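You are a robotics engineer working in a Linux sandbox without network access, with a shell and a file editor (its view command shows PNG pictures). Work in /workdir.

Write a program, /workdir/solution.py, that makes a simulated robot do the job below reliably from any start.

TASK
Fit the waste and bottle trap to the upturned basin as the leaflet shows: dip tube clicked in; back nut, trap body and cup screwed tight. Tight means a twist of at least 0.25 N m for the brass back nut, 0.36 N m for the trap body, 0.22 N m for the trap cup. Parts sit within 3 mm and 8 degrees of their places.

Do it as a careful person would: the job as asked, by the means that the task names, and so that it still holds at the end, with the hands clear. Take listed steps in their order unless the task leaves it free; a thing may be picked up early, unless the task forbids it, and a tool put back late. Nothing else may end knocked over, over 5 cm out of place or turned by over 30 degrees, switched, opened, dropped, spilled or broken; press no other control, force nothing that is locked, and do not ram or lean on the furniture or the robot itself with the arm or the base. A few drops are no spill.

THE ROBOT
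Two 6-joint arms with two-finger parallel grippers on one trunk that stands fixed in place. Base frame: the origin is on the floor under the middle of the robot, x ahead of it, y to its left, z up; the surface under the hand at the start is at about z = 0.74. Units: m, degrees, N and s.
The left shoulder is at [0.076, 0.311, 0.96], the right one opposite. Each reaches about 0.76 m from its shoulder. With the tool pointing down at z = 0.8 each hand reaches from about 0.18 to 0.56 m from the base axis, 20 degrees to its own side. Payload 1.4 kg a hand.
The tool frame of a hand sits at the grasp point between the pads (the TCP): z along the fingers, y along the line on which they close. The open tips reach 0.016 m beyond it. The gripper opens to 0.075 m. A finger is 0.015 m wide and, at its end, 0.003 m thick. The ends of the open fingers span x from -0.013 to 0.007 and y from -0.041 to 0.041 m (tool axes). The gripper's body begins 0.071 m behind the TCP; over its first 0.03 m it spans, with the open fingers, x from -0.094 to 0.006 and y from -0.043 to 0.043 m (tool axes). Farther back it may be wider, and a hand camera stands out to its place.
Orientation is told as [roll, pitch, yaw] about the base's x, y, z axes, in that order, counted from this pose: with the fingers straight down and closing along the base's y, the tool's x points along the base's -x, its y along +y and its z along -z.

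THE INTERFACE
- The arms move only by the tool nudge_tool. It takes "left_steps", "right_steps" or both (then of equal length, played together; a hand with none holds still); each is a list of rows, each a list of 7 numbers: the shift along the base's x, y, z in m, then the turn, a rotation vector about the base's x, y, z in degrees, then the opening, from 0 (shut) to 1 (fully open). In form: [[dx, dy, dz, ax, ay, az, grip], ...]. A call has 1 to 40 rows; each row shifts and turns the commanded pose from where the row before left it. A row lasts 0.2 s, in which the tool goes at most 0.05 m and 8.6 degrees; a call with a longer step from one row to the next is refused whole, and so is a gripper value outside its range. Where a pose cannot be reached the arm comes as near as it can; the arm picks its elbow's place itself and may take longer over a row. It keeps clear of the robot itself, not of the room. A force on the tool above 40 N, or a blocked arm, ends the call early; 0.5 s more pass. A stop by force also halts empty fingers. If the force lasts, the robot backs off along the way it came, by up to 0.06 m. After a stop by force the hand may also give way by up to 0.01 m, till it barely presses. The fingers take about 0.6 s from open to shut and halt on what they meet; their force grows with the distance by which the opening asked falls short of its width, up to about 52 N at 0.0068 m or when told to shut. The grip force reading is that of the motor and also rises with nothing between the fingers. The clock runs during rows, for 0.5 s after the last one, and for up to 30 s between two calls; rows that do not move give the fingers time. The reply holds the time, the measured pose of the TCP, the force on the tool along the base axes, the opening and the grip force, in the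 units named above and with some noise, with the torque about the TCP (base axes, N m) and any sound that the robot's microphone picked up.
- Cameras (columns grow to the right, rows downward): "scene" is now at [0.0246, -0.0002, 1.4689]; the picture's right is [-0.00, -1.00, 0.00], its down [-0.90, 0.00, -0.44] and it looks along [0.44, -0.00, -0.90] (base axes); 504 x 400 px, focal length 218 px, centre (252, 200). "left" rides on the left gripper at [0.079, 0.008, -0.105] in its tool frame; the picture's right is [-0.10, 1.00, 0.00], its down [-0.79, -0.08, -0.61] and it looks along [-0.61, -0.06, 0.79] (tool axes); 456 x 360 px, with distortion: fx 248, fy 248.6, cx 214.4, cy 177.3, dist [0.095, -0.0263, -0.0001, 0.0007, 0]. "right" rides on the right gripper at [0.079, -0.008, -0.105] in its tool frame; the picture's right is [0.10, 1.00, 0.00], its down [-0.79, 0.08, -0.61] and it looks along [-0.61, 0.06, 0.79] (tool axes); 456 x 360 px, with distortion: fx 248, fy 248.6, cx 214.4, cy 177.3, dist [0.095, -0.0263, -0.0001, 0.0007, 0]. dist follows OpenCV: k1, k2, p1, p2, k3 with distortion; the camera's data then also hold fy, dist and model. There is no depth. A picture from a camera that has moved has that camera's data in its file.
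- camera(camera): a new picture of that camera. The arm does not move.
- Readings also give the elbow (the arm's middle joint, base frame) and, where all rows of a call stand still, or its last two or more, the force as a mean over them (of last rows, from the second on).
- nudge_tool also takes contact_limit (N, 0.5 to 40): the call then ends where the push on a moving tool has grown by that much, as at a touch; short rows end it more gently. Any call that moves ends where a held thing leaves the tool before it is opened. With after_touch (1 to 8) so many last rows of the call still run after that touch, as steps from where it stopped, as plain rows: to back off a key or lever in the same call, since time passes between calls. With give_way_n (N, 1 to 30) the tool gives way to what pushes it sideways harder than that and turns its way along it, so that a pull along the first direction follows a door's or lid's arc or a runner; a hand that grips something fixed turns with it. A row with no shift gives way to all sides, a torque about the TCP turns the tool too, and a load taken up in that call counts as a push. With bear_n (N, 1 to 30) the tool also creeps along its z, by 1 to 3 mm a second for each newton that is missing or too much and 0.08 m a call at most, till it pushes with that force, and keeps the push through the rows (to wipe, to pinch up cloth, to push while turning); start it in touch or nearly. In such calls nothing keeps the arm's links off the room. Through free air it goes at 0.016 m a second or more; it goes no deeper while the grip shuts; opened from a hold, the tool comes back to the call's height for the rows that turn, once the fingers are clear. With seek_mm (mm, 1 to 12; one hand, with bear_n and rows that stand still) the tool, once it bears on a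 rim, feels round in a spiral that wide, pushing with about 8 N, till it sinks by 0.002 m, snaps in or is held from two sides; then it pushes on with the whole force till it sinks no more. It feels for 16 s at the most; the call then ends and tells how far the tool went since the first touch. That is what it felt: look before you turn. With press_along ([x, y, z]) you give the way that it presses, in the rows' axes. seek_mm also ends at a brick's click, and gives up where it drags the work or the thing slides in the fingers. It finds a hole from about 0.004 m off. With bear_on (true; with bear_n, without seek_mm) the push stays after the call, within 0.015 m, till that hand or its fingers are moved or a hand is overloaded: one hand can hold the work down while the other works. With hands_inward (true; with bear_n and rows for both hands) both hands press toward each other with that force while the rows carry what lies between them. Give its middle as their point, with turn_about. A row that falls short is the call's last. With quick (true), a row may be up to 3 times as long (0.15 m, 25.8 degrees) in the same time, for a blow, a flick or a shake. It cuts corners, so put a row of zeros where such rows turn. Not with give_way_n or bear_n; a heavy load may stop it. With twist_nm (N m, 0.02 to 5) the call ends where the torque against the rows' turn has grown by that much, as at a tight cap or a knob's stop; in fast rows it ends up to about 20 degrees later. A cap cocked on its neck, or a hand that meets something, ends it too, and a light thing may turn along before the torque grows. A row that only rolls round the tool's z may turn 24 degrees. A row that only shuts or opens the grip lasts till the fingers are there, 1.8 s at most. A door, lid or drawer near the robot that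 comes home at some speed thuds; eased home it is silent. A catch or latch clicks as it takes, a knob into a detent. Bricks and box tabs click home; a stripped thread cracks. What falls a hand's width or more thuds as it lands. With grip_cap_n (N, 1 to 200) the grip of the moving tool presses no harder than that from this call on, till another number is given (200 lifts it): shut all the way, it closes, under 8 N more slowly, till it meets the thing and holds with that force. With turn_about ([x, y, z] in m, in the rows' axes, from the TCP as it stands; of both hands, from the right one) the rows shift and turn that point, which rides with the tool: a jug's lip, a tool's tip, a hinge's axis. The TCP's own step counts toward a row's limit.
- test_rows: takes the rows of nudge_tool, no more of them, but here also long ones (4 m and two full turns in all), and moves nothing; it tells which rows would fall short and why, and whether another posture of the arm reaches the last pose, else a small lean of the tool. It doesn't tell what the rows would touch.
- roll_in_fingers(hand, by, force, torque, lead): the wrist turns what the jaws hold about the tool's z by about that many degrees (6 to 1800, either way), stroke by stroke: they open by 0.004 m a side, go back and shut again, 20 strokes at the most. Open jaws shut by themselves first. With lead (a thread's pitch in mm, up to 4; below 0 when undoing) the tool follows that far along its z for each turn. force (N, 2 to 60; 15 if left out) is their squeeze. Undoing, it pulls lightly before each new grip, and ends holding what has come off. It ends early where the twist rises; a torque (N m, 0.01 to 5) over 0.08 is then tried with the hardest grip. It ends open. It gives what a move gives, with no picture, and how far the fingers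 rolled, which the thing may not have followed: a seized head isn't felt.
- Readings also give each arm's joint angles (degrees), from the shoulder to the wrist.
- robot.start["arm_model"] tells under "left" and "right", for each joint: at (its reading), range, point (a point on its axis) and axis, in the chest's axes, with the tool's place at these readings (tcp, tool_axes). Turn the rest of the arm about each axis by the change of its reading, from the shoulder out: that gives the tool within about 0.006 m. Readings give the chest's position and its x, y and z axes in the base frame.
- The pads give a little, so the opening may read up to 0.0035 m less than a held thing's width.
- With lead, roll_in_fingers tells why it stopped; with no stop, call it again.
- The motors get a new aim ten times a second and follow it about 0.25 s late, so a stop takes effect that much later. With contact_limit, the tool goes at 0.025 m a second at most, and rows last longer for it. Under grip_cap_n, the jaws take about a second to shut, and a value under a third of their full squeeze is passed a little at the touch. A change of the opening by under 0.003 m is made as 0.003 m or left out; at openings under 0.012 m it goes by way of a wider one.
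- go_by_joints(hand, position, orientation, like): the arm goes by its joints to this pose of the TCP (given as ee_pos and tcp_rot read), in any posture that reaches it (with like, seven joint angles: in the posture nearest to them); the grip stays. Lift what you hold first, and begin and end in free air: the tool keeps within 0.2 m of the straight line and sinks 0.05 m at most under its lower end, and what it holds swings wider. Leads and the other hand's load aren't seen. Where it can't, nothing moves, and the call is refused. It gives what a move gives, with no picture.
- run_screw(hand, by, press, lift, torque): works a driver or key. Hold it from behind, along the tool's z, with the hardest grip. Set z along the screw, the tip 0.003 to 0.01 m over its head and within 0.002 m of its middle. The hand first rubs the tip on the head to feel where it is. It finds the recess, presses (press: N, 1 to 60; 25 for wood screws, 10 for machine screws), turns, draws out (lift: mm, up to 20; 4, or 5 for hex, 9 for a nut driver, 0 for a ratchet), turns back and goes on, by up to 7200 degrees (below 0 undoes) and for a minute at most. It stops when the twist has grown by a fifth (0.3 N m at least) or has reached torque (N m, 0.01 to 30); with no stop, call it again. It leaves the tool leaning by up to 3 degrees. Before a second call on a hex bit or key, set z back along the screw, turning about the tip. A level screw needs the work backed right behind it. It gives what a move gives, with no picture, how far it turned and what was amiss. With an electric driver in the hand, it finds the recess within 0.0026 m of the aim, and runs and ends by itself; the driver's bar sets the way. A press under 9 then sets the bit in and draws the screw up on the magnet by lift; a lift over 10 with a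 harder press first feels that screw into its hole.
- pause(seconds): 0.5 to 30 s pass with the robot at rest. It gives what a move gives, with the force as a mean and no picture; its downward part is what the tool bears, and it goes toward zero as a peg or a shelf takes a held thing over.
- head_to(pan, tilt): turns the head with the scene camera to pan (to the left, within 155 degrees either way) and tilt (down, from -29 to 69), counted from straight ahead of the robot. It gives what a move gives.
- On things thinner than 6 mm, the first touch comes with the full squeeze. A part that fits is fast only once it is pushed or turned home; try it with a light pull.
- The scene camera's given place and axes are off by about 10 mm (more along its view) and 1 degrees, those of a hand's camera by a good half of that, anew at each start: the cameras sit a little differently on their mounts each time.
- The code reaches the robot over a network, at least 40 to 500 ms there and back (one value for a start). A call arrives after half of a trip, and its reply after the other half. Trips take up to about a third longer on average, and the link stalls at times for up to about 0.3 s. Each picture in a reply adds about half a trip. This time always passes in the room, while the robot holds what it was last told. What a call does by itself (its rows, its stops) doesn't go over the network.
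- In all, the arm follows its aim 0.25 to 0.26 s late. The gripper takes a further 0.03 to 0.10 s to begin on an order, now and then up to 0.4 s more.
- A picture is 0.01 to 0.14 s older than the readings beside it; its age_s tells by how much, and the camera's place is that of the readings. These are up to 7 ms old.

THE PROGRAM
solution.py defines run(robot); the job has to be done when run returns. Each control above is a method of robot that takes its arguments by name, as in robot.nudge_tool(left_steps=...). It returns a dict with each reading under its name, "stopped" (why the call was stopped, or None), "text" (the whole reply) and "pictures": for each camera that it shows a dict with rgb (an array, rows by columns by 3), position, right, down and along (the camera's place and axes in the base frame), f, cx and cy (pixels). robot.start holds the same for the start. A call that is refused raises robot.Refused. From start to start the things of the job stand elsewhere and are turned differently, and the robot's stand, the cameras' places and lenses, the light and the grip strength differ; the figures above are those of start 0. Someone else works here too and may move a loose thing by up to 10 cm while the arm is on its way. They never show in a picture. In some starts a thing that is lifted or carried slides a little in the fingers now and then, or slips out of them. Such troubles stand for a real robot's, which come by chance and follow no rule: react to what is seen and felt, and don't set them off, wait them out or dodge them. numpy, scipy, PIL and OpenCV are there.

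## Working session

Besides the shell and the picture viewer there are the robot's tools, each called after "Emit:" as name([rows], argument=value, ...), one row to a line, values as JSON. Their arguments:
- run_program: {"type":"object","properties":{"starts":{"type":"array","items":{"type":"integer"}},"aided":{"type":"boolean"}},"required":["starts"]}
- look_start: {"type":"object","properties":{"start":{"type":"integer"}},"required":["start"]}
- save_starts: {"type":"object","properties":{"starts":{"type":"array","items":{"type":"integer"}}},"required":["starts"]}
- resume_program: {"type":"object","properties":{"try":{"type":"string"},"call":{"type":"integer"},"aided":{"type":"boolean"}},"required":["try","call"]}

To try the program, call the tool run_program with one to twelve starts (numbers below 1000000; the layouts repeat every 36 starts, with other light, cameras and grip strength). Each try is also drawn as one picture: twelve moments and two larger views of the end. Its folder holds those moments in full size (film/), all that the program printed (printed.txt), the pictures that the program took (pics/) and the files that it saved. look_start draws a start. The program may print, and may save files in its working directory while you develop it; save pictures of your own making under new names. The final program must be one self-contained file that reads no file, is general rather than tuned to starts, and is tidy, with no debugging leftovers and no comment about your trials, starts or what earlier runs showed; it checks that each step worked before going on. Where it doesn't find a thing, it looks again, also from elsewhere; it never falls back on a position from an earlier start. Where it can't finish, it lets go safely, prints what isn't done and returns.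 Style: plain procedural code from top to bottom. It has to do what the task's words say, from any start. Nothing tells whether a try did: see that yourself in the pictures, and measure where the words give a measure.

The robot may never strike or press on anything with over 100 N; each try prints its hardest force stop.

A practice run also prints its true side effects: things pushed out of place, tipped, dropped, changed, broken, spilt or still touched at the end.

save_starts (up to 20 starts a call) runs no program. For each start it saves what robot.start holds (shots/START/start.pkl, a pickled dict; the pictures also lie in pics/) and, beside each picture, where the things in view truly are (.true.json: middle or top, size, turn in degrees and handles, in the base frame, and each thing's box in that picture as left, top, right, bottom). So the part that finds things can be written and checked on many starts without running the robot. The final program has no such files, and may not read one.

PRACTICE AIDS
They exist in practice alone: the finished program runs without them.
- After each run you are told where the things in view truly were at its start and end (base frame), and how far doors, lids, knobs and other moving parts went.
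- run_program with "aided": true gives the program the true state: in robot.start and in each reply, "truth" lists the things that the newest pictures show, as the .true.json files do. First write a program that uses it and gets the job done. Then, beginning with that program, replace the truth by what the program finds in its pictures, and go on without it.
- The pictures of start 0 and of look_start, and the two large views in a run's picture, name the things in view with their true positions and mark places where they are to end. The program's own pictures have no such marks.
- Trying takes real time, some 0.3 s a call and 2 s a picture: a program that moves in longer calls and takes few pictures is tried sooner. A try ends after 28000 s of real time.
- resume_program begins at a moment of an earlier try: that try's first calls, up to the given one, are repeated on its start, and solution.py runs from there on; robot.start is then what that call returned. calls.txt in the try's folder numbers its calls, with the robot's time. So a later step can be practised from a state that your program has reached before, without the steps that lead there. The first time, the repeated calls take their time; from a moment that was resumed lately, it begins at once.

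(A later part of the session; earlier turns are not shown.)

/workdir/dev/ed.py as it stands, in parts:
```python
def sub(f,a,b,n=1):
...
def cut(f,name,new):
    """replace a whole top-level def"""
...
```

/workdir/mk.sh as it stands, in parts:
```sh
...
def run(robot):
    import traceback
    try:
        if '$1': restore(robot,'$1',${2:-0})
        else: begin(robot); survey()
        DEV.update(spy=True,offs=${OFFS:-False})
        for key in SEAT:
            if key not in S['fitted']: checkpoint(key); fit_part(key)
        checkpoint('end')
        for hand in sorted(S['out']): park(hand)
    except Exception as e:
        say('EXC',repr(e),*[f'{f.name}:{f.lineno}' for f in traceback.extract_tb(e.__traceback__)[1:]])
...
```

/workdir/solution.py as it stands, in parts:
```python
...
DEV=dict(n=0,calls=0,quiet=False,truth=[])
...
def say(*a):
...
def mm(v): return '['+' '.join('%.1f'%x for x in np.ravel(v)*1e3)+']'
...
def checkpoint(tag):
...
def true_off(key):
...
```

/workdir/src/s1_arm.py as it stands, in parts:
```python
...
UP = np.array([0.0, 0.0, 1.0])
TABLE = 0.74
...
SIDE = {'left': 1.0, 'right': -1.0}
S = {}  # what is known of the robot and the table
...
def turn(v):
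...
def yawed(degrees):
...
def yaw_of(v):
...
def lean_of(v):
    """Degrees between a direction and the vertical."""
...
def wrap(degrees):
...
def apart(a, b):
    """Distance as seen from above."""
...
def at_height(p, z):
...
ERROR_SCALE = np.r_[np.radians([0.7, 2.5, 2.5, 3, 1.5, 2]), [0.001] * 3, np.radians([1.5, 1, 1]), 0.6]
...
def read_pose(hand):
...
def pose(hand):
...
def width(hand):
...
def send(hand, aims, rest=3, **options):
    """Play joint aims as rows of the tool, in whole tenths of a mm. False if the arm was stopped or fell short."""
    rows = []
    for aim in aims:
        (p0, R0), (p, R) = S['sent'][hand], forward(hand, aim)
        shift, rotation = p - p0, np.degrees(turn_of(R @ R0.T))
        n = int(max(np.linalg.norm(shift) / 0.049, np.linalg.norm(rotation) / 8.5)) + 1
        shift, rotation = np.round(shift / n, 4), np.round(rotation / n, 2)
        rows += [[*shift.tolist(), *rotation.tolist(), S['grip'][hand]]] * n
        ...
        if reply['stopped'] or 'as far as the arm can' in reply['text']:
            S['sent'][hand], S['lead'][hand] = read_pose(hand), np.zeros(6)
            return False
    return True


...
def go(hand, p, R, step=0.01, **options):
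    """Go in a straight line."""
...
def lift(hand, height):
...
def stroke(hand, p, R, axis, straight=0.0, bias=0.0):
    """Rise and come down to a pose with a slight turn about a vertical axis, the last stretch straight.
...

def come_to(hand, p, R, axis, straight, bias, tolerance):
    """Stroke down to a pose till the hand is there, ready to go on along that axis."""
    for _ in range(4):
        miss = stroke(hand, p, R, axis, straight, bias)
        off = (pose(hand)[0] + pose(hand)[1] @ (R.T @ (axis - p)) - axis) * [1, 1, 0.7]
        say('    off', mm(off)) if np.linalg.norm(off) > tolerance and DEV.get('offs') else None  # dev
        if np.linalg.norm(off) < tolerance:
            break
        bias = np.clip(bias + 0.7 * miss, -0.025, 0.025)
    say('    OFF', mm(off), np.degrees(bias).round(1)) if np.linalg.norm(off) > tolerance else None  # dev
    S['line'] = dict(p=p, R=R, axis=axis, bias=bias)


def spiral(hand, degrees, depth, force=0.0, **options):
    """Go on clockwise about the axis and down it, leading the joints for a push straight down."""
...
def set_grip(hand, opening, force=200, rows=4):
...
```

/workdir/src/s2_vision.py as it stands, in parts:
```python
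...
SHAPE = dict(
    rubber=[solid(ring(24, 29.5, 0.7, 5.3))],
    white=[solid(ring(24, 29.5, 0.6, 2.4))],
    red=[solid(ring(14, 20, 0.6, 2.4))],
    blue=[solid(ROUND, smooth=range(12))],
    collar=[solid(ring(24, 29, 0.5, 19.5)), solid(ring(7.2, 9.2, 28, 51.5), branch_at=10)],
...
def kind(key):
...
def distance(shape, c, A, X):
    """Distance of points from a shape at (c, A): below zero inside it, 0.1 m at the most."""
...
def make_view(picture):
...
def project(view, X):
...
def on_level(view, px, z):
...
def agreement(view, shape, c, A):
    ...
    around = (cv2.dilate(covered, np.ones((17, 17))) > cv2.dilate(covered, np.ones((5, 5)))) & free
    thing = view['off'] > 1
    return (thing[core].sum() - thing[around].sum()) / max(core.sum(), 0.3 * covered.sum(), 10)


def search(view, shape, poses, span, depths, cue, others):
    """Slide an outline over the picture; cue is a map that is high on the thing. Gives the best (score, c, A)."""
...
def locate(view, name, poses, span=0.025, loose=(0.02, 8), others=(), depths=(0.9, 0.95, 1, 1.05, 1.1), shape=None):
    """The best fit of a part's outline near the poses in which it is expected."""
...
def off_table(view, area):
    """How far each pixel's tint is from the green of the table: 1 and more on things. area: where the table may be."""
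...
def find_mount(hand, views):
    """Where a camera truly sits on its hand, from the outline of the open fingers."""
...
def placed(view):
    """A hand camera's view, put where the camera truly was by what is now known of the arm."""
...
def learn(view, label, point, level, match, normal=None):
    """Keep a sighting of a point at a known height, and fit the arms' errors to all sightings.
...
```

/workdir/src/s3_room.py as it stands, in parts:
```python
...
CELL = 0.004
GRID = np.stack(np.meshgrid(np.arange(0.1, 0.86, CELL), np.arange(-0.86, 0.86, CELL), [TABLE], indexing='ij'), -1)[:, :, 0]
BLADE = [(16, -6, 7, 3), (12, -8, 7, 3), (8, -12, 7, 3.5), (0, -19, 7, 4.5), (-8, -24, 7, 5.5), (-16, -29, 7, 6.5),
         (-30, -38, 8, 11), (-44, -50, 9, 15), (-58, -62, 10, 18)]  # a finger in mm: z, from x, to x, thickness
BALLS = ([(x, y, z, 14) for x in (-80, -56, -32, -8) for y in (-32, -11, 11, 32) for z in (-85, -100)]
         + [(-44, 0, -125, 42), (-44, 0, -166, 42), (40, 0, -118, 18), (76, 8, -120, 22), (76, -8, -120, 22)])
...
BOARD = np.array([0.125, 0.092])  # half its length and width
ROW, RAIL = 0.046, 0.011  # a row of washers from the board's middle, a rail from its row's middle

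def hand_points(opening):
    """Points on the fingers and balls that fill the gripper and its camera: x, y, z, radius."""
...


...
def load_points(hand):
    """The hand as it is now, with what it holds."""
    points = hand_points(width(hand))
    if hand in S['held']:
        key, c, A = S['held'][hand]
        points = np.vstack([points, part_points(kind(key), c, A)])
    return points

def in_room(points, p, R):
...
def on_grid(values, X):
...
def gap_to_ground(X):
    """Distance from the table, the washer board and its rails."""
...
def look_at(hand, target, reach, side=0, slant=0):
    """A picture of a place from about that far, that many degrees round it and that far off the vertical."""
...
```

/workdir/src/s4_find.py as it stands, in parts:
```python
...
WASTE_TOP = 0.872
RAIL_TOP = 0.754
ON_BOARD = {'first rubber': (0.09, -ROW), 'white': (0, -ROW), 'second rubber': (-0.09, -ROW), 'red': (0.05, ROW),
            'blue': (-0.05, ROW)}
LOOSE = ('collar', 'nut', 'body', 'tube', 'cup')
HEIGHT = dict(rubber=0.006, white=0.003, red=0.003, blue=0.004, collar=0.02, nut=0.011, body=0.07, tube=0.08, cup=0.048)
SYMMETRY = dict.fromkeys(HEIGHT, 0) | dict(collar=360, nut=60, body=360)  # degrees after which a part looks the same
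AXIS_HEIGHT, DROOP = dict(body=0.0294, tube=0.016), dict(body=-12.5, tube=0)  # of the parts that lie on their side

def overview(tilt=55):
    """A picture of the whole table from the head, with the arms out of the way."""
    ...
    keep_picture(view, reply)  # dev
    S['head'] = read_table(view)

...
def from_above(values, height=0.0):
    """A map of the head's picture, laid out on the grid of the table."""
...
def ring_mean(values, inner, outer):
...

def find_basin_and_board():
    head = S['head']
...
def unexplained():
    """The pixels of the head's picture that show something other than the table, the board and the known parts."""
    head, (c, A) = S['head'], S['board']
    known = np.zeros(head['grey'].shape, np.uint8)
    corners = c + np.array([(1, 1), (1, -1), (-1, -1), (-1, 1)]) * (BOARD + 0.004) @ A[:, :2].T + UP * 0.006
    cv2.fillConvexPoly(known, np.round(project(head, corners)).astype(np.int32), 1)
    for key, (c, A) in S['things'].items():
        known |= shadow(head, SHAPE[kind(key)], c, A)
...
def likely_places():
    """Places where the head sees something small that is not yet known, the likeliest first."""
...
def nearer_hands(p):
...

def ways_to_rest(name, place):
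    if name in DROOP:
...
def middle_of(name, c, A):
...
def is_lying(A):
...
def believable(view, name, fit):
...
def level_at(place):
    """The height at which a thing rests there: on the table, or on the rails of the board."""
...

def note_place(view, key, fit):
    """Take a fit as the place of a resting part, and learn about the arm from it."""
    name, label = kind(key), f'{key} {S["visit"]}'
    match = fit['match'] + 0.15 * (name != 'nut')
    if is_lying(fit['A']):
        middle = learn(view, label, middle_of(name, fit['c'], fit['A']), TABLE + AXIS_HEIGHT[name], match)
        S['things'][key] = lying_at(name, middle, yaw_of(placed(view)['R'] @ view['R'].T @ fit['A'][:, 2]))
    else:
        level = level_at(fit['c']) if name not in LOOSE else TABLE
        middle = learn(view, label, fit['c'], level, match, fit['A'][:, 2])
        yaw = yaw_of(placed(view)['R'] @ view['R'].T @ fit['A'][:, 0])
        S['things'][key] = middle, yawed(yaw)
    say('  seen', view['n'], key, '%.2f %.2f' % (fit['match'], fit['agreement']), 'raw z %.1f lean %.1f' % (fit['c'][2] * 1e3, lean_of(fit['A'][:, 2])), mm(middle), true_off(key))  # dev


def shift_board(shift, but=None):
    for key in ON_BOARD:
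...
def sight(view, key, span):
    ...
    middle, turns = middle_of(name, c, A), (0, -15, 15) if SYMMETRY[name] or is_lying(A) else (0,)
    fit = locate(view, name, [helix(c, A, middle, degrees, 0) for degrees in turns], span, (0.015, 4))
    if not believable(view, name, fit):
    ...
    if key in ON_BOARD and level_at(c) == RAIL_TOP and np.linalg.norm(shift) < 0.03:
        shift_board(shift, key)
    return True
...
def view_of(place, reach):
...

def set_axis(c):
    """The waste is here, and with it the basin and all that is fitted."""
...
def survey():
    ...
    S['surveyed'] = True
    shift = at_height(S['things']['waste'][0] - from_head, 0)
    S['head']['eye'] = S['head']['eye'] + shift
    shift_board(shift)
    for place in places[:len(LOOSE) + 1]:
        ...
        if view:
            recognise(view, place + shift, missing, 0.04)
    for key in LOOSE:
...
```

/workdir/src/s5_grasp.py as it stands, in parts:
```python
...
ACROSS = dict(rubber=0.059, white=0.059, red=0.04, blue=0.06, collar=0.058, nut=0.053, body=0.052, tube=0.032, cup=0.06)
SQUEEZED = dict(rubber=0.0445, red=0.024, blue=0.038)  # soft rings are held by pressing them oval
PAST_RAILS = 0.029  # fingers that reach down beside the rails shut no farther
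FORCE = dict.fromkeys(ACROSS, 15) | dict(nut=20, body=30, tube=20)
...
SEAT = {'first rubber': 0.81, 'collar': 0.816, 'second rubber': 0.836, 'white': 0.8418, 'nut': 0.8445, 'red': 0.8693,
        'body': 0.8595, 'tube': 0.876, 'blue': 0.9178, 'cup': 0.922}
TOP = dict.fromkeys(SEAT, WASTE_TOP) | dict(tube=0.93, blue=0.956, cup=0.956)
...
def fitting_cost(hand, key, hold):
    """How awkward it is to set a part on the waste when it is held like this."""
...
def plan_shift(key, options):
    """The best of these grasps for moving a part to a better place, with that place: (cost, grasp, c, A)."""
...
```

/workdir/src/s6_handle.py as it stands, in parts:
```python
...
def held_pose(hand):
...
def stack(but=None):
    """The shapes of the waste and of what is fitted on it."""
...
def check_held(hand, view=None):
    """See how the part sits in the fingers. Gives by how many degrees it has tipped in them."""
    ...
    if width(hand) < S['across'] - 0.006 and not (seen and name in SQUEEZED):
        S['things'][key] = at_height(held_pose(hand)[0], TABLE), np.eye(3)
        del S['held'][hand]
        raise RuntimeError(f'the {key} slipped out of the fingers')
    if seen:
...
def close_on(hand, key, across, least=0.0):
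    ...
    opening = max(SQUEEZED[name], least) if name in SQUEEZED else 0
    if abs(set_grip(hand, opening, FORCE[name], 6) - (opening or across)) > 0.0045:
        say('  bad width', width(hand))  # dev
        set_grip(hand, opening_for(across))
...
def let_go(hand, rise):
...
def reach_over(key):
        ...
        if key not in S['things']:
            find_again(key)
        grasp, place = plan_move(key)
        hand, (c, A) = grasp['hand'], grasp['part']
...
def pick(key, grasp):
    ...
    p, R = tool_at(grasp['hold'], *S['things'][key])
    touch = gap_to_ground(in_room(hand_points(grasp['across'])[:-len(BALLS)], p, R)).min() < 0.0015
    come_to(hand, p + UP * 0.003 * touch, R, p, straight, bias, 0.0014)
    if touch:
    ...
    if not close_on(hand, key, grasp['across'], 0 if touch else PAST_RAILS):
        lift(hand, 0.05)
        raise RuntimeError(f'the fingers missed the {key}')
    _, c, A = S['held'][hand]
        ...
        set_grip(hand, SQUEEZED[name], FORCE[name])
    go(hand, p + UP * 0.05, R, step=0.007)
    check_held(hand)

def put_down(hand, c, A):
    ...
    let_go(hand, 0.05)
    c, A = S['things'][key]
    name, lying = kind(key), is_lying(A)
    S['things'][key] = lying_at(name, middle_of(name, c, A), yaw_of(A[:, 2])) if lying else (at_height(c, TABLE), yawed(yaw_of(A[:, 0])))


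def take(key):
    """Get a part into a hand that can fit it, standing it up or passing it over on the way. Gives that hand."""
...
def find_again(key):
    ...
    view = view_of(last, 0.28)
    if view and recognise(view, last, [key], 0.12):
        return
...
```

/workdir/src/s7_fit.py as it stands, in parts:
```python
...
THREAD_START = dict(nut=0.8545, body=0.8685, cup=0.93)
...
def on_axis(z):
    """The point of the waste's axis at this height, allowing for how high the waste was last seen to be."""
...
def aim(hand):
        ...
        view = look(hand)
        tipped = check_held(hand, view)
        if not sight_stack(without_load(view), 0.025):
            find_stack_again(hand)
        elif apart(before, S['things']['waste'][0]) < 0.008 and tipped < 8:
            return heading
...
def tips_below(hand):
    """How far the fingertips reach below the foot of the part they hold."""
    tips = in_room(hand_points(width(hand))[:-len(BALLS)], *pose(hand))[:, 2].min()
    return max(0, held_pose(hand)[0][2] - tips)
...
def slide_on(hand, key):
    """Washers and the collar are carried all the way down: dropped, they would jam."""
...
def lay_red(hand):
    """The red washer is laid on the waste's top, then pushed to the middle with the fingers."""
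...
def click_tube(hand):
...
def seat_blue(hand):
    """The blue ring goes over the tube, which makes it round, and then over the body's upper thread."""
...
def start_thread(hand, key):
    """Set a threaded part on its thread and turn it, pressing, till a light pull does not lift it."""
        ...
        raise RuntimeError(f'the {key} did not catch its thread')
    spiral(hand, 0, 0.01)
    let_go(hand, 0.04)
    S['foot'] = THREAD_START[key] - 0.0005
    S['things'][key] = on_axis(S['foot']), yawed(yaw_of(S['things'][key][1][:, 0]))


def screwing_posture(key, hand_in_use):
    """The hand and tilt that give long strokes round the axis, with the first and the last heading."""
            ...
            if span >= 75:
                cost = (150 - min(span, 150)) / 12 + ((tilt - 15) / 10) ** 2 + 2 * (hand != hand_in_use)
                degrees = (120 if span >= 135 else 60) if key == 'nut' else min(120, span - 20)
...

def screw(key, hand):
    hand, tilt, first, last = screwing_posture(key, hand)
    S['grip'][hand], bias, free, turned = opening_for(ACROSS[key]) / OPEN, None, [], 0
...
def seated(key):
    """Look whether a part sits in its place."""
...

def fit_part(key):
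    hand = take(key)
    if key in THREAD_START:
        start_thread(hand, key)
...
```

View /workdir/dev/z.png

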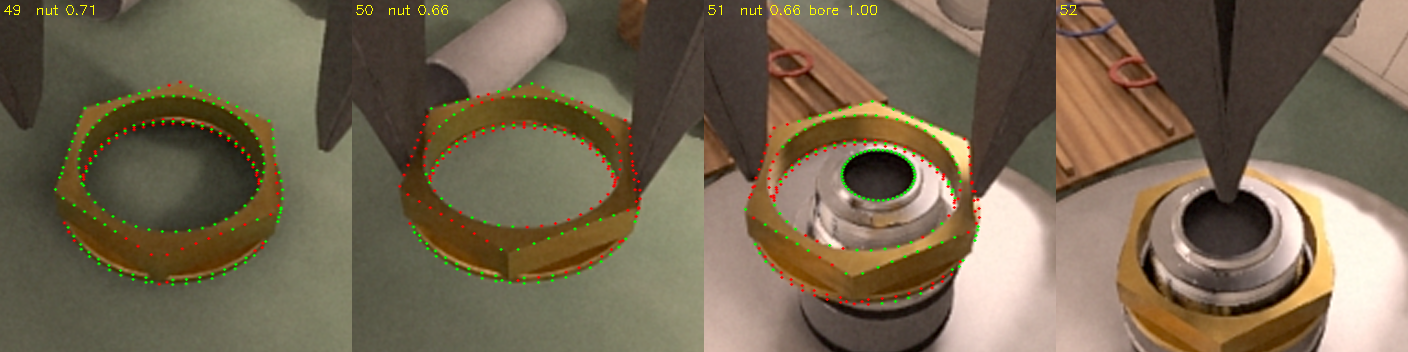

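```bash
cd /workdir && cp -r src src_bak8 && cat > /tmp/e.py <<'EOF'
import sys,re; sys.path.insert(0,'dev')
from ed import *
cut('s1_arm.py','come_to','''
def come_to(hand, p, R, axis, straight, bias, tolerance):
    """Stroke down to a pose till the hand is there, ready to go on along that axis. bias: how a like stroke missed."""
    needs = [0.6 * bias]
    for tries in range(8):
        bias = np.mean(needs, 0).clip(-0.025, 0.025)
        needs.append(bias + stroke(hand, p, R, axis, straight, bias))
        off = (pose(hand)[0] + pose(hand)[1] @ (R.T @ (axis - p)) - axis) * [1, 1, 0.6]
        say('    off', mm(off)) if np.linalg.norm(off) > tolerance and DEV.get('offs') else None  # dev
        if np.linalg.norm(off) < tolerance + 0.00015 * tries or S['reply']['stopped']:
            break
    say('    OFF', mm(off), np.degrees(bias).round(1)) if np.linalg.norm(off) > tolerance + 0.00015 * tries else None  # dev
    S['line'] = dict(p=p, R=R, axis=axis, bias=np.mean(needs, 0).clip(-0.025, 0.025))
''')
sub('s1_arm.py',"""            S['sent'][hand], S['lead'][hand] = read_pose(hand), np.zeros(6)
""","""            S['sent'][hand], S['lead'][hand] = read_pose(hand), np.zeros(6)
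            if hand in S['held'] and 'left the tool' in reply['text']:
                check_held(hand)
""")
sub('s3_room.py',"        if hand in S['held']:\n            check_held(hand)\n","")
sub('s5_grasp.py',"rubber=0.0445","rubber=0.046")
sub('s2_vision.py',"""    thing = view['off'] > 1
    return (thing[core].sum() - thing[around].sum()) / max(core.sum(), 0.3 * covered.sum(), 10)""",
"""    thing, bare = view['off'] > 1, view['bare']
    gain = thing[core & bare].sum() - thing[around & bare].sum() + 0.6 * (core & ~bare).sum()
    return gain / max(core.sum(), 0.3 * covered.sum(), 10)""")
sub('s4_find.py',"    S['head'] = read_table(view)","    S['head'] = read_table(dict(view, eye=view['eye'] + S['head shift']))")
cut('s4_find.py','read_table','''
def board_shadow(view):
    (c, A), covered = S['board'], np.zeros(view['grey'].shape, np.uint8)
    corners = c + np.array([(1, 1), (1, -1), (-1, -1), (-1, 1)]) * (BOARD + 0.004) @ A[:, :2].T + UP * 0.006
    rim = np.linspace(corners, np.roll(corners, 1, 0), 12).reshape(-1, 3)
    rim = rim[(rim - view['eye']) @ view['axes'][2] > 0.03]
    if len(rim) > 2:
        cv2.fillConvexPoly(covered, cv2.convexHull(np.round(project(view, rim)).astype(np.int32)), 1)
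    return covered


def read_table(view):
    """Adds to a view what differs from the table's green, and where neither the basin nor the board covers it."""
    rows, columns = np.indices(view['grey'].shape)
    X = on_level(view, np.dstack([columns, rows]), TABLE)
    area = (abs(X[..., 0] - 0.45) < 0.3) & (abs(X[..., 1]) < 0.8) & (view['free'] > 0)
    bare = np.ones_like(area)
    if 'basin' in S['things']:
        sight_lines = X[..., None, :] + (view['eye'] - X)[..., None, :] * np.linspace(0.02, 0.7, 12)[:, None]
        bare = (distance(SHAPE['basin'], *S['things']['basin'], sight_lines).min(-1) > 0.008) & (board_shadow(view) == 0)
    return dict(view, off=off_table(view, area), bare=bare)
''')
cut('s4_find.py','find_basin_and_board','''
def wooden():
    tan = S['head']['warm'] - S['head']['cool']
    return from_above((tan - np.median(tan[S['head']['off'] < 0.5]) > 0.2) & (S['head']['off'] > 2), 0.008)


def find_basin():
    steel, green = from_above(S['head']['off'] > 0.9, 0.02) * (1 - wooden()), from_above(S['head']['off'] < 0.9)
    score = (ring_mean(steel, 0, 0.115) + ring_mean(green, 0.14, 0.16)) * (abs(GRID[..., 0] - 0.48) < 0.24)
    say('basin', mm(GRID.reshape(-1, 3)[score.argmax()]), '%.2f' % score.max())  # dev
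    return at_height(GRID.reshape(-1, 3)[score.argmax()], WASTE_TOP) if score.max() > 1.1 else None


def find_board():
    """The washer board's middle and axes, either way round."""
    boards, wood = [], cv2.morphologyEx((wooden() > 0.5).astype(np.uint8), cv2.MORPH_CLOSE, np.ones((5, 5)))
    for contour in cv2.findContours(wood, cv2.RETR_EXTERNAL, cv2.CHAIN_APPROX_NONE)[0]:
        box = cv2.boxPoints(cv2.minAreaRect(contour))[:, ::-1] * CELL + GRID[0, 0, :2]
        short, long = sorted([box[1] - box[0], box[2] - box[1]], key=np.linalg.norm)
        sizes = np.array([np.linalg.norm(long), np.linalg.norm(short), cv2.contourArea(contour) * CELL ** 2])
        wrong = abs(sizes / [*2 * BOARD, 4 * BOARD.prod()] - 1).sum()
        boards.append((wrong, np.r_[box.mean(0), TABLE], yawed(yaw_of(long))))
    wrong, *board = min(boards, key=lambda b: b[0], default=(1, None))
    say('board', mm(board[0]), '%.0f %.2f' % (yaw_of(board[1][:, 0]), wrong)) if wrong < 1 else None  # dev
    return board if wrong < 0.5 else None


def find_basin_and_board():
    basin, board = find_basin(), find_board()
    if basin is None or board is None:
        return False
    (middle, A), head = board, S['head']
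    grey_rings = ring_mean(from_above(head['cool'] - head['warm'] + head['light'], 0.015), 0.022, 0.031)
    if on_grid(grey_rings, middle + A[:, 1] * ROW) > on_grid(grey_rings, middle - A[:, 1] * ROW):
        A = A @ yawed(180)
    S['board'] = middle, A
    S['things'].update(basin=(basin, np.eye(3)), waste=(basin, np.eye(3)))
    for key, place in ON_BOARD.items():
        S['things'][key] = at_height(middle + A[:, :2] @ place, RAIL_TOP), np.eye(3)
    return True


def follow_board():
    """Whether the head sees the board elsewhere than it was; the washers on it have then gone with it."""
    (c0, A0), (c, A) = S['board'], find_board() or S['board']
    Y = yawed(wrap(2 * yaw_of(A0.T @ A[:, 0])) / 2)
    moved = apart(c, c0) > 0.025 or abs(yaw_of(Y[:, 0])) > 8
    if moved:
        move_board(c - c0, Y)
    return moved
''')
sub('s4_find.py',"""    head, (c, A) = S['head'], S['board']
    known = np.zeros(head['grey'].shape, np.uint8)
    corners = c + np.array([(1, 1), (1, -1), (-1, -1), (-1, 1)]) * (BOARD + 0.004) @ A[:, :2].T + UP * 0.006
    cv2.fillConvexPoly(known, np.round(project(head, corners)).astype(np.int32), 1)
""","""    head, known = S['head'], board_shadow(S['head'])
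""")
cut('s4_find.py','lying_at','''
def lying_at(name, middle, yaw, side=1):
    """The pose of a long part on its side. side: 1 with the trap body's outlet to the left of its axis, else -1."""
    z = yawed(yaw)[:, 0]
    x = np.cross(UP, z) * side
    A = turn(z * side * np.radians(DROOP[name])) @ np.c_[x, np.cross(z, x), z]
    return at_height(middle, TABLE + AXIS_HEIGHT[name]) - z * HEIGHT[name] / 2, A


def laid_flat(name, c, A):
    """The resting pose on the table that is nearest to this one."""
    if is_lying(A):
        return lying_at(name, middle_of(name, c, A), yaw_of(A[:, 2]), -1 if A[2, 1] < 0 else 1)
    return at_height(c, TABLE), yawed(yaw_of(A[:, 0]))
''')
cut('s4_find.py','ways_to_rest','''
def ways_to_rest(name, place, fallen=False):
    """Poses in which a part may lie on the table or the board: as it is laid out, or also as it may fall."""
    yaws, sides = range(0, SYMMETRY[name] or 1, 20), (1, -1) if fallen and name == 'body' else (1,)
    upright = [(at_height(place, level_at(place)), yawed(yaw)) for yaw in yaws]
    if name not in DROOP or name == 'cup' and not fallen:
        return upright
    lying = [lying_at(name, place, yaw, side) for yaw in range(0, 180 if name == 'tube' else 360, 15) for side in sides]
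    return lying + upright * fallen


def ways_to_hang(key):
    """Poses in which a part may have stuck on the waste."""
    name = kind(key)
    leans = [np.eye(3)] + [turn(np.radians(lean) * v) for lean in (12, 26) for v in yawed(np.arange(0, 360, 60))[..., 0]]
    return [(on_axis(z), B @ yawed(yaw)) for z in (SEAT[key] + 0.003, TOP[key] - 0.008)
            for B in leans[:7 if SYMMETRY[name] else None] for yaw in range(0, SYMMETRY[name] or 1, 30)]


def is_perched(c, A):
    """Whether a part lies otherwise than flat on the table or the board."""
    return 10 < lean_of(A[:, 2]) < 70 or apart(c, S['things']['basin'][0]) < 0.115
''')
sub('s4_find.py',"AXIS_HEIGHT, DROOP = dict(body=0.0294, tube=0.016), dict(body=-12.5, tube=0)  # of the parts that lie on their side",
"AXIS_HEIGHT, DROOP = dict(body=0.0294, tube=0.016, cup=0.03), dict(body=-12.5, tube=0, cup=0)  # of parts on their side")
cut('s4_find.py','note_place','''
def note_place(view, key, fit):
    """Take a fit as the place of a resting part, and learn about the arm from it."""
    name, c, A = kind(key), fit['c'], fit['A']
    label, match = f'{key} {S["visit"]}', fit['match'] + 0.15 * (name != 'nut')
    if is_perched(c, A):
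        S['things'][key] = c, A
    elif is_lying(A):
        middle = learn(view, label, middle_of(name, c, A), TABLE + AXIS_HEIGHT[name], match)
        A = placed(view)['R'] @ view['R'].T @ A
        S['things'][key] = laid_flat(name, middle - A[:, 2] * HEIGHT[name] / 2, A)
    else:
        c = learn(view, label, c, level_at(c), match, A[:, 2])
        S['things'][key] = c, yawed(yaw_of(placed(view)['R'] @ view['R'].T @ A[:, 0]))
    say('  seen', view['n'], key, '%.2f %.2f' % (fit['match'], fit['agreement']), 'raw z %.1f lean %.1f' % (fit['c'][2] * 1e3, lean_of(fit['A'][:, 2])), mm(c), true_off(key))  # dev
''')
cut('s4_find.py','shift_board','''
def move_board(shift, Y=np.eye(3), but=None):
    middle, axes = S['board']
    for key, (c, A) in S['things'].items():
        if key in ON_BOARD and key != but and level_at(c) == RAIL_TOP:
            S['things'][key] = middle + shift + Y @ (c - middle), Y @ A
    S['board'] = middle + shift, Y @ axes
''')
sub('s4_find.py',"        shift_board(shift, key)","        move_board(shift, but=key)")
sub('s4_find.py',"for degrees in turns], span, (0.015, 4))","for degrees in turns], span, (0.015, 4), stack())")
cut('s4_find.py','recognise','''
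def recognise(view, choices, span):
    """Which of these parts, each with its possible poses, is in the picture. Notes where it is."""
    found, table = [], read_table(view)
    for key, poses in choices.items():
        name = kind(key)
        seen = table if name in LOOSE else view
        fit = locate(seen, name, poses, span, (0.02, 6), stack(), (0.93, 1, 1.07))
        middle = middle_of(name, fit['c'], fit['A'])
        known = any(np.linalg.norm((middle - middle_of(kind(k), *S['things'][k])) * [1, 1, 3]) < 0.03
                    for k in S['things'] if kind(k) in HEIGHT and (k not in S['fitted'] or kind(k) == name))
        if believable(seen, name, fit) and not known and fit['match'] > 0.42 * is_perched(fit['c'], fit['A']):
            found.append((fit['match'] + fit['agreement'], key, fit))
    say('  nothing', view['n'], 'at', mm(poses[0][0]), '%.2f %.2f' % (fit['match'], fit['agreement']), known, fit.get('dbg2')) if not found else None  # dev
    if found:
        note_place(view, *max(found, key=lambda f: f[0])[1:])
    return bool(found)
''')
sub('s4_find.py',"    shift = at_height(S['things']['waste'][0] - from_head, 0)","    shift = S['head shift'] = at_height(S['things']['waste'][0] - from_head, 0)")
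sub('s4_find.py',"    shift_board(shift)","    move_board(shift)")
sub('s4_find.py',"recognise(view, place + shift, missing, 0.04)","recognise(view, {key: ways_to_rest(key, place + shift) for key in missing}, 0.04)")
sub('s4_find.py',"            find_again(key)","            find_again(key, None)")
s7=open('src/s7_fit.py').read()
m=re.search(r'def on_axis.*?\n\n\n',s7,re.S); open('src/s7_fit.py','w').write(s7.replace(m.group(0),''))
s6=open('src/s6_handle.py').read(); m2=re.search(r'def stack.*?\n\n\n',s6,re.S); open('src/s6_handle.py','w').write(s6.replace(m2.group(0),''))
sub('s4_find.py',"def set_axis(c):",m.group(0)+m2.group(0)+"def set_axis(c):")
cut('s6_handle.py','find_again','''
def look_for(key, place, span=0.1):
    """Look round a place on the table, and on the basin if that is near."""
    name, view, basin = kind(key), view_of(place, 0.28), on_axis(SEAT['first rubber'])
    if view and recognise(view, {key: ways_to_rest(name, place, True)}, span):
        return True
    on_basin = [(c + UP * (basin[2] - 0.006 - TABLE), A) for c, A in ways_to_rest(name, basin, True)]
    view = apart(place, basin) < 0.2 and view_of(basin, 0.26)
    return view and recognise(view, {key: on_basin}, 0.1)


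def find_again(key, last):
    """Look for a part on the waste and round its last place, then where the head sees something, then everywhere."""
    say(' find again', key)  # dev
    S['visit'] += 1
    if last is not None:
        last, on_board = at_height(last, TABLE), level_at(last) == RAIL_TOP
        for side in (50, -45, 0) if apart(last, on_axis(0)) < 0.06 else ():
            view = look_at(nearer_hands(last)[0], on_axis(TOP[key]), 0.16, side, 45)
            if view and recognise(view, {key: ways_to_hang(key)}, 0.025):
                return
        if not on_board and look_for(key, last):
            return
    overview()
    if last is not None and on_board:
        S['things'][key] = at_height(last, RAIL_TOP), np.eye(3)
        moved = follow_board()
        last = S['things'].pop(key)[0]
        if look_for(key, last, 0.04 if moved else 0.1):
            return
    everywhere = sorted(GRID[25:150:35, 60:-60:40].reshape(-1, 3), key=lambda p: apart(p, on_axis(0) if last is None else last))
    for place in likely_places()[:5] + everywhere:
        if look_for(key, place):
            return
    raise RuntimeError(f'the {key} was not found')
''')
sub('s6_handle.py',"        S['things'][key] = at_height(held_pose(hand)[0], TABLE), np.eye(3)\n        del S['held'][hand]\n","        S['lost at'] = held_pose(hand)[0]\n        del S['held'][hand]\n")
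sub('s6_handle.py',"            find_again(key)\n        grasp","            find_again(key, S['lost at'])\n        grasp")
sub('s6_handle.py',"            find_again(key)\n        elif","            S['lost at'] = S['things'].pop(key)[0]\n        elif")
sub('s6_handle.py',"""    c, A = S['things'][key]
    name, lying = kind(key), is_lying(A)
    S['things'][key] = lying_at(name, middle_of(name, c, A), yaw_of(A[:, 2])) if lying else (at_height(c, TABLE), yawed(yaw_of(A[:, 0])))
""",'''    S['things'][key] = laid_flat(kind(key), *S['things'][key])


def set_aside(hand):
    """Put what a hand holds down on a free spot."""
    key, c, A = S['held'][hand]
    S['things'][key] = held_pose(hand)[0], np.eye(3)
    _, grasp, *place = plan_shift(key, [dict(hand=hand, cost=0, across=S['across'], hold=(c, A))])
    del S['things'][key]
    if not grasp:
        raise RuntimeError(f'there is no room to put the {key} down')
    put_down(hand, *place)


def sits_firmly(hand):
    """Whether a part is still deep and straight enough in the fingers to be fitted."""
    key, c, A = S['held'][hand]
    height, tips = HEIGHT[kind(key)], ((finger_points(width(hand))[:, :3] - c) @ A[:, 2]).min()
    return height - tips > min(0.005, height / 2) and fitting_cost(hand, key, (c, A)) < 100
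''')
sub('s6_handle.py',"""    if abs(set_grip(hand, opening, FORCE[name], 6) - (opening or across)) > 0.0045:
""","""    reached = set_grip(hand, opening, FORCE[name], 6)
    if min(abs(reached - across), abs(reached - (opening or across))) > 0.0045:
""")
sub('s6_handle.py',"    go(hand, p + UP * 0.05, R, step=0.007)\n","    over_stack = (TOP[key] + 0.02 - (p + R @ c)[2]) * (apart(p, on_axis(0)) < 0.05)\n    go(hand, p + UP * max(0.05, over_stack), R, step=0.007)\n")
sub('s6_handle.py',"    touch = gap_to_ground(in_room(hand_points(grasp['across'])[:-len(BALLS)], p, R)).min() < 0.0015\n",
"    fingers = in_room(finger_points(grasp['across']), p, R)\n    touch = min(gap_to_ground(fingers).min(), distance(SHAPE['basin'], *S['things']['basin'], fingers).min()) < 0.0015\n")
cut('s3_room.py','hand_points','''
def finger_points(opening):
    """Points on the fingers: x, y, z, radius."""
    return np.array([(x, side * (opening * 500 + y), z, 0) for z, x0, x1, thickness in BLADE
                     for x in np.linspace(x0, x1, 4) for y in (0, thickness) for side in (1, -1)]) / 1000


def hand_points(opening):
    """The fingers' points, and balls that fill the gripper and its camera."""
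    return np.vstack([finger_points(opening), np.array(BALLS) / 1000])
''')
sub('s7_fit.py',"hand_points(width(hand))[:-len(BALLS)]","finger_points(width(hand))")
sub('s7_fit.py',"        tipped = check_held(hand, view)\n","        tipped = check_held(hand, view)\n        if not sits_firmly(hand):\n            raise RuntimeError(f'the {S[\"held\"][hand][0]} has slid in the fingers')\n")
s7=open('src/s7_fit.py').read(); open('src/s7_fit.py','w').write(s7[:s7.index('\n\ndef fit_part')])
sub('s7_fit.py',"    spiral(hand, 0, 0.01)\n    let_go(hand, 0.04)\n    S['foot'] = THREAD_START[key] - 0.0005\n","    S['foot'] = THREAD_START[key] - 0.0005\n    spiral(hand, 0, 0.01)\n    let_go(hand, 0.04)\n")
sub('s7_fit.py',"    lift(hand, 0.05)\n    raise RuntimeError(f'the {key} does not come tight')","    S['foot'], S['lost at'] = None, S['things'].pop(key)[0]\n    raise RuntimeError(f'the {key} does not come tight')")
sub('s7_fit.py',"def screw(key, hand):\n    hand, tilt, first, last = screwing_posture(key, hand)","def screw(key):\n    hand, tilt, first, last = screwing_posture(key)")
sub('s7_fit.py',"def screwing_posture(key, hand_in_use):","def screwing_posture(key):")
sub('s7_fit.py',"2 * (hand != hand_in_use)","2 * (hand not in S['out'])")
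EOF
python3 /tmp/e.py; cat > src/s9_run.py <<'EOF'
# ---------------------------------------------------------------- the job

def begin(robot):
    S.clear()
    S.update({'robot': robot, 'reply': robot.start, 'out': set(SIDE), 'sent': {}, 'lead': {}, 'grip': {}, 'mount': {},
              'told mount': {}, 'errors': {hand: 0 * ERROR_SCALE for hand in SIDE}, 'head shift': np.zeros(3),
              'sightings': [], 'visit': 0, 'touched': 0, 'surveyed': False, 'things': {}, 'held': {}, 'fitted': [],
              'foot': None, 'lost at': None, 'board': (UP * 0.5, np.eye(3)),
              'clutter': [(np.zeros(GRID.shape[:2]), WASTE_TOP)]})
    for hand in SIDE:
        view, (p, R) = make_view(robot.start['pictures'][hand]), read_pose(hand)
        S['sent'][hand], S['lead'][hand], S['grip'][hand] = (p, R), np.zeros(6), 1.0
        S['told mount'][hand] = (view['eye'] - p) @ R, view['axes'] @ R
        S['mount'][hand] = find_mount(hand, [view])


def stand_back(key):
    """Get the hands off the work. A part that is not on its thread stays in the fingers."""
    for hand in sorted(S['out']):
        if hand not in S['held']:
            set_grip(hand, max(0.068, width(hand)))
        elif S['foot']:
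            let_go(hand, 0)
        X = in_room(load_points(hand), *pose(hand))
        top = np.where(apart(X, on_axis(0)) < 0.06, TOP[key] + HEIGHT[kind(key)] * (hand not in S['held']), TABLE + 0.03)
        lift(hand, max(0.005, (top + 0.02 - X[:, 2]).max()))


def set_on(hand, key):
    if key in THREAD_START:
        start_thread(hand, key)
    elif key == 'red':
        lay_red(hand)
    elif key == 'tube':
        click_tube(hand)
    elif key == 'blue':
        seat_blue(hand)
    else:
        slide_on(hand, key)


def try_part(key, attempt):
    """One attempt at a part, from wherever the last one left it. True once it is seen in its place."""
    if attempt:
        stand_back(key)
    for hand in list(S['held']):
        check_held(hand)
        if not sits_firmly(hand) or attempt % 4 == 0:
            set_aside(hand)
    dropped_on = attempt and not S['held'] and key not in S['things'] and apart(S['lost at'], on_axis(0)) < 0.03
    if dropped_on and key not in ('tube', *THREAD_START) and seated(key):
        return True
    if not S['foot']:
        set_on(next(iter(S['held']), None) or take(key), key)
    if key in THREAD_START:
        DEV['screwing'] = True  # dev
        screw(key)
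        DEV['screwing'] = False  # dev
    if seated(key):
        return True
    S['things'].pop(key, None)
    S['foot'], S['lost at'] = None, on_axis(SEAT[key])
    return False


def fit_part(key):
    for attempt in range(12):
        try:
            if try_part(key, attempt):
                S['fitted'].append(key)
                S['foot'] = None
                return
        except RuntimeError as trouble:
            say(' TROUBLE', trouble)  # dev
            checkpoint('retry ' + key)  # dev
            if 'was not found' in str(trouble):
                raise
    raise RuntimeError(f'the {key} could not be fitted')
EOF
sed -i "s/    for attempt in range(12):/    for attempt in range(DEV.pop('attempt', 0), 12):/" src/s9_run.py; sed -i "s/    for attempt in range(DEV.pop('attempt', 0), 12):/    for attempt in range(12):\n        attempt += DEV.pop('attempt', 0)  # dev/" src/s9_run.py
sed -i "s/DEV.update(spy=True,offs=\${OFFS:-False})/DEV.update(spy=\${SPY:-True},offs=\${OFFS:-False},attempt=\${3:-0})/" mk.sh
./mk.sh && python3 -m pyflakes solution.py 2>&1 | head -5; cd dev && python3 -c "from sol import *; print('ok')"
```

```text
python3.13: No module named pyflakes
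ok
```

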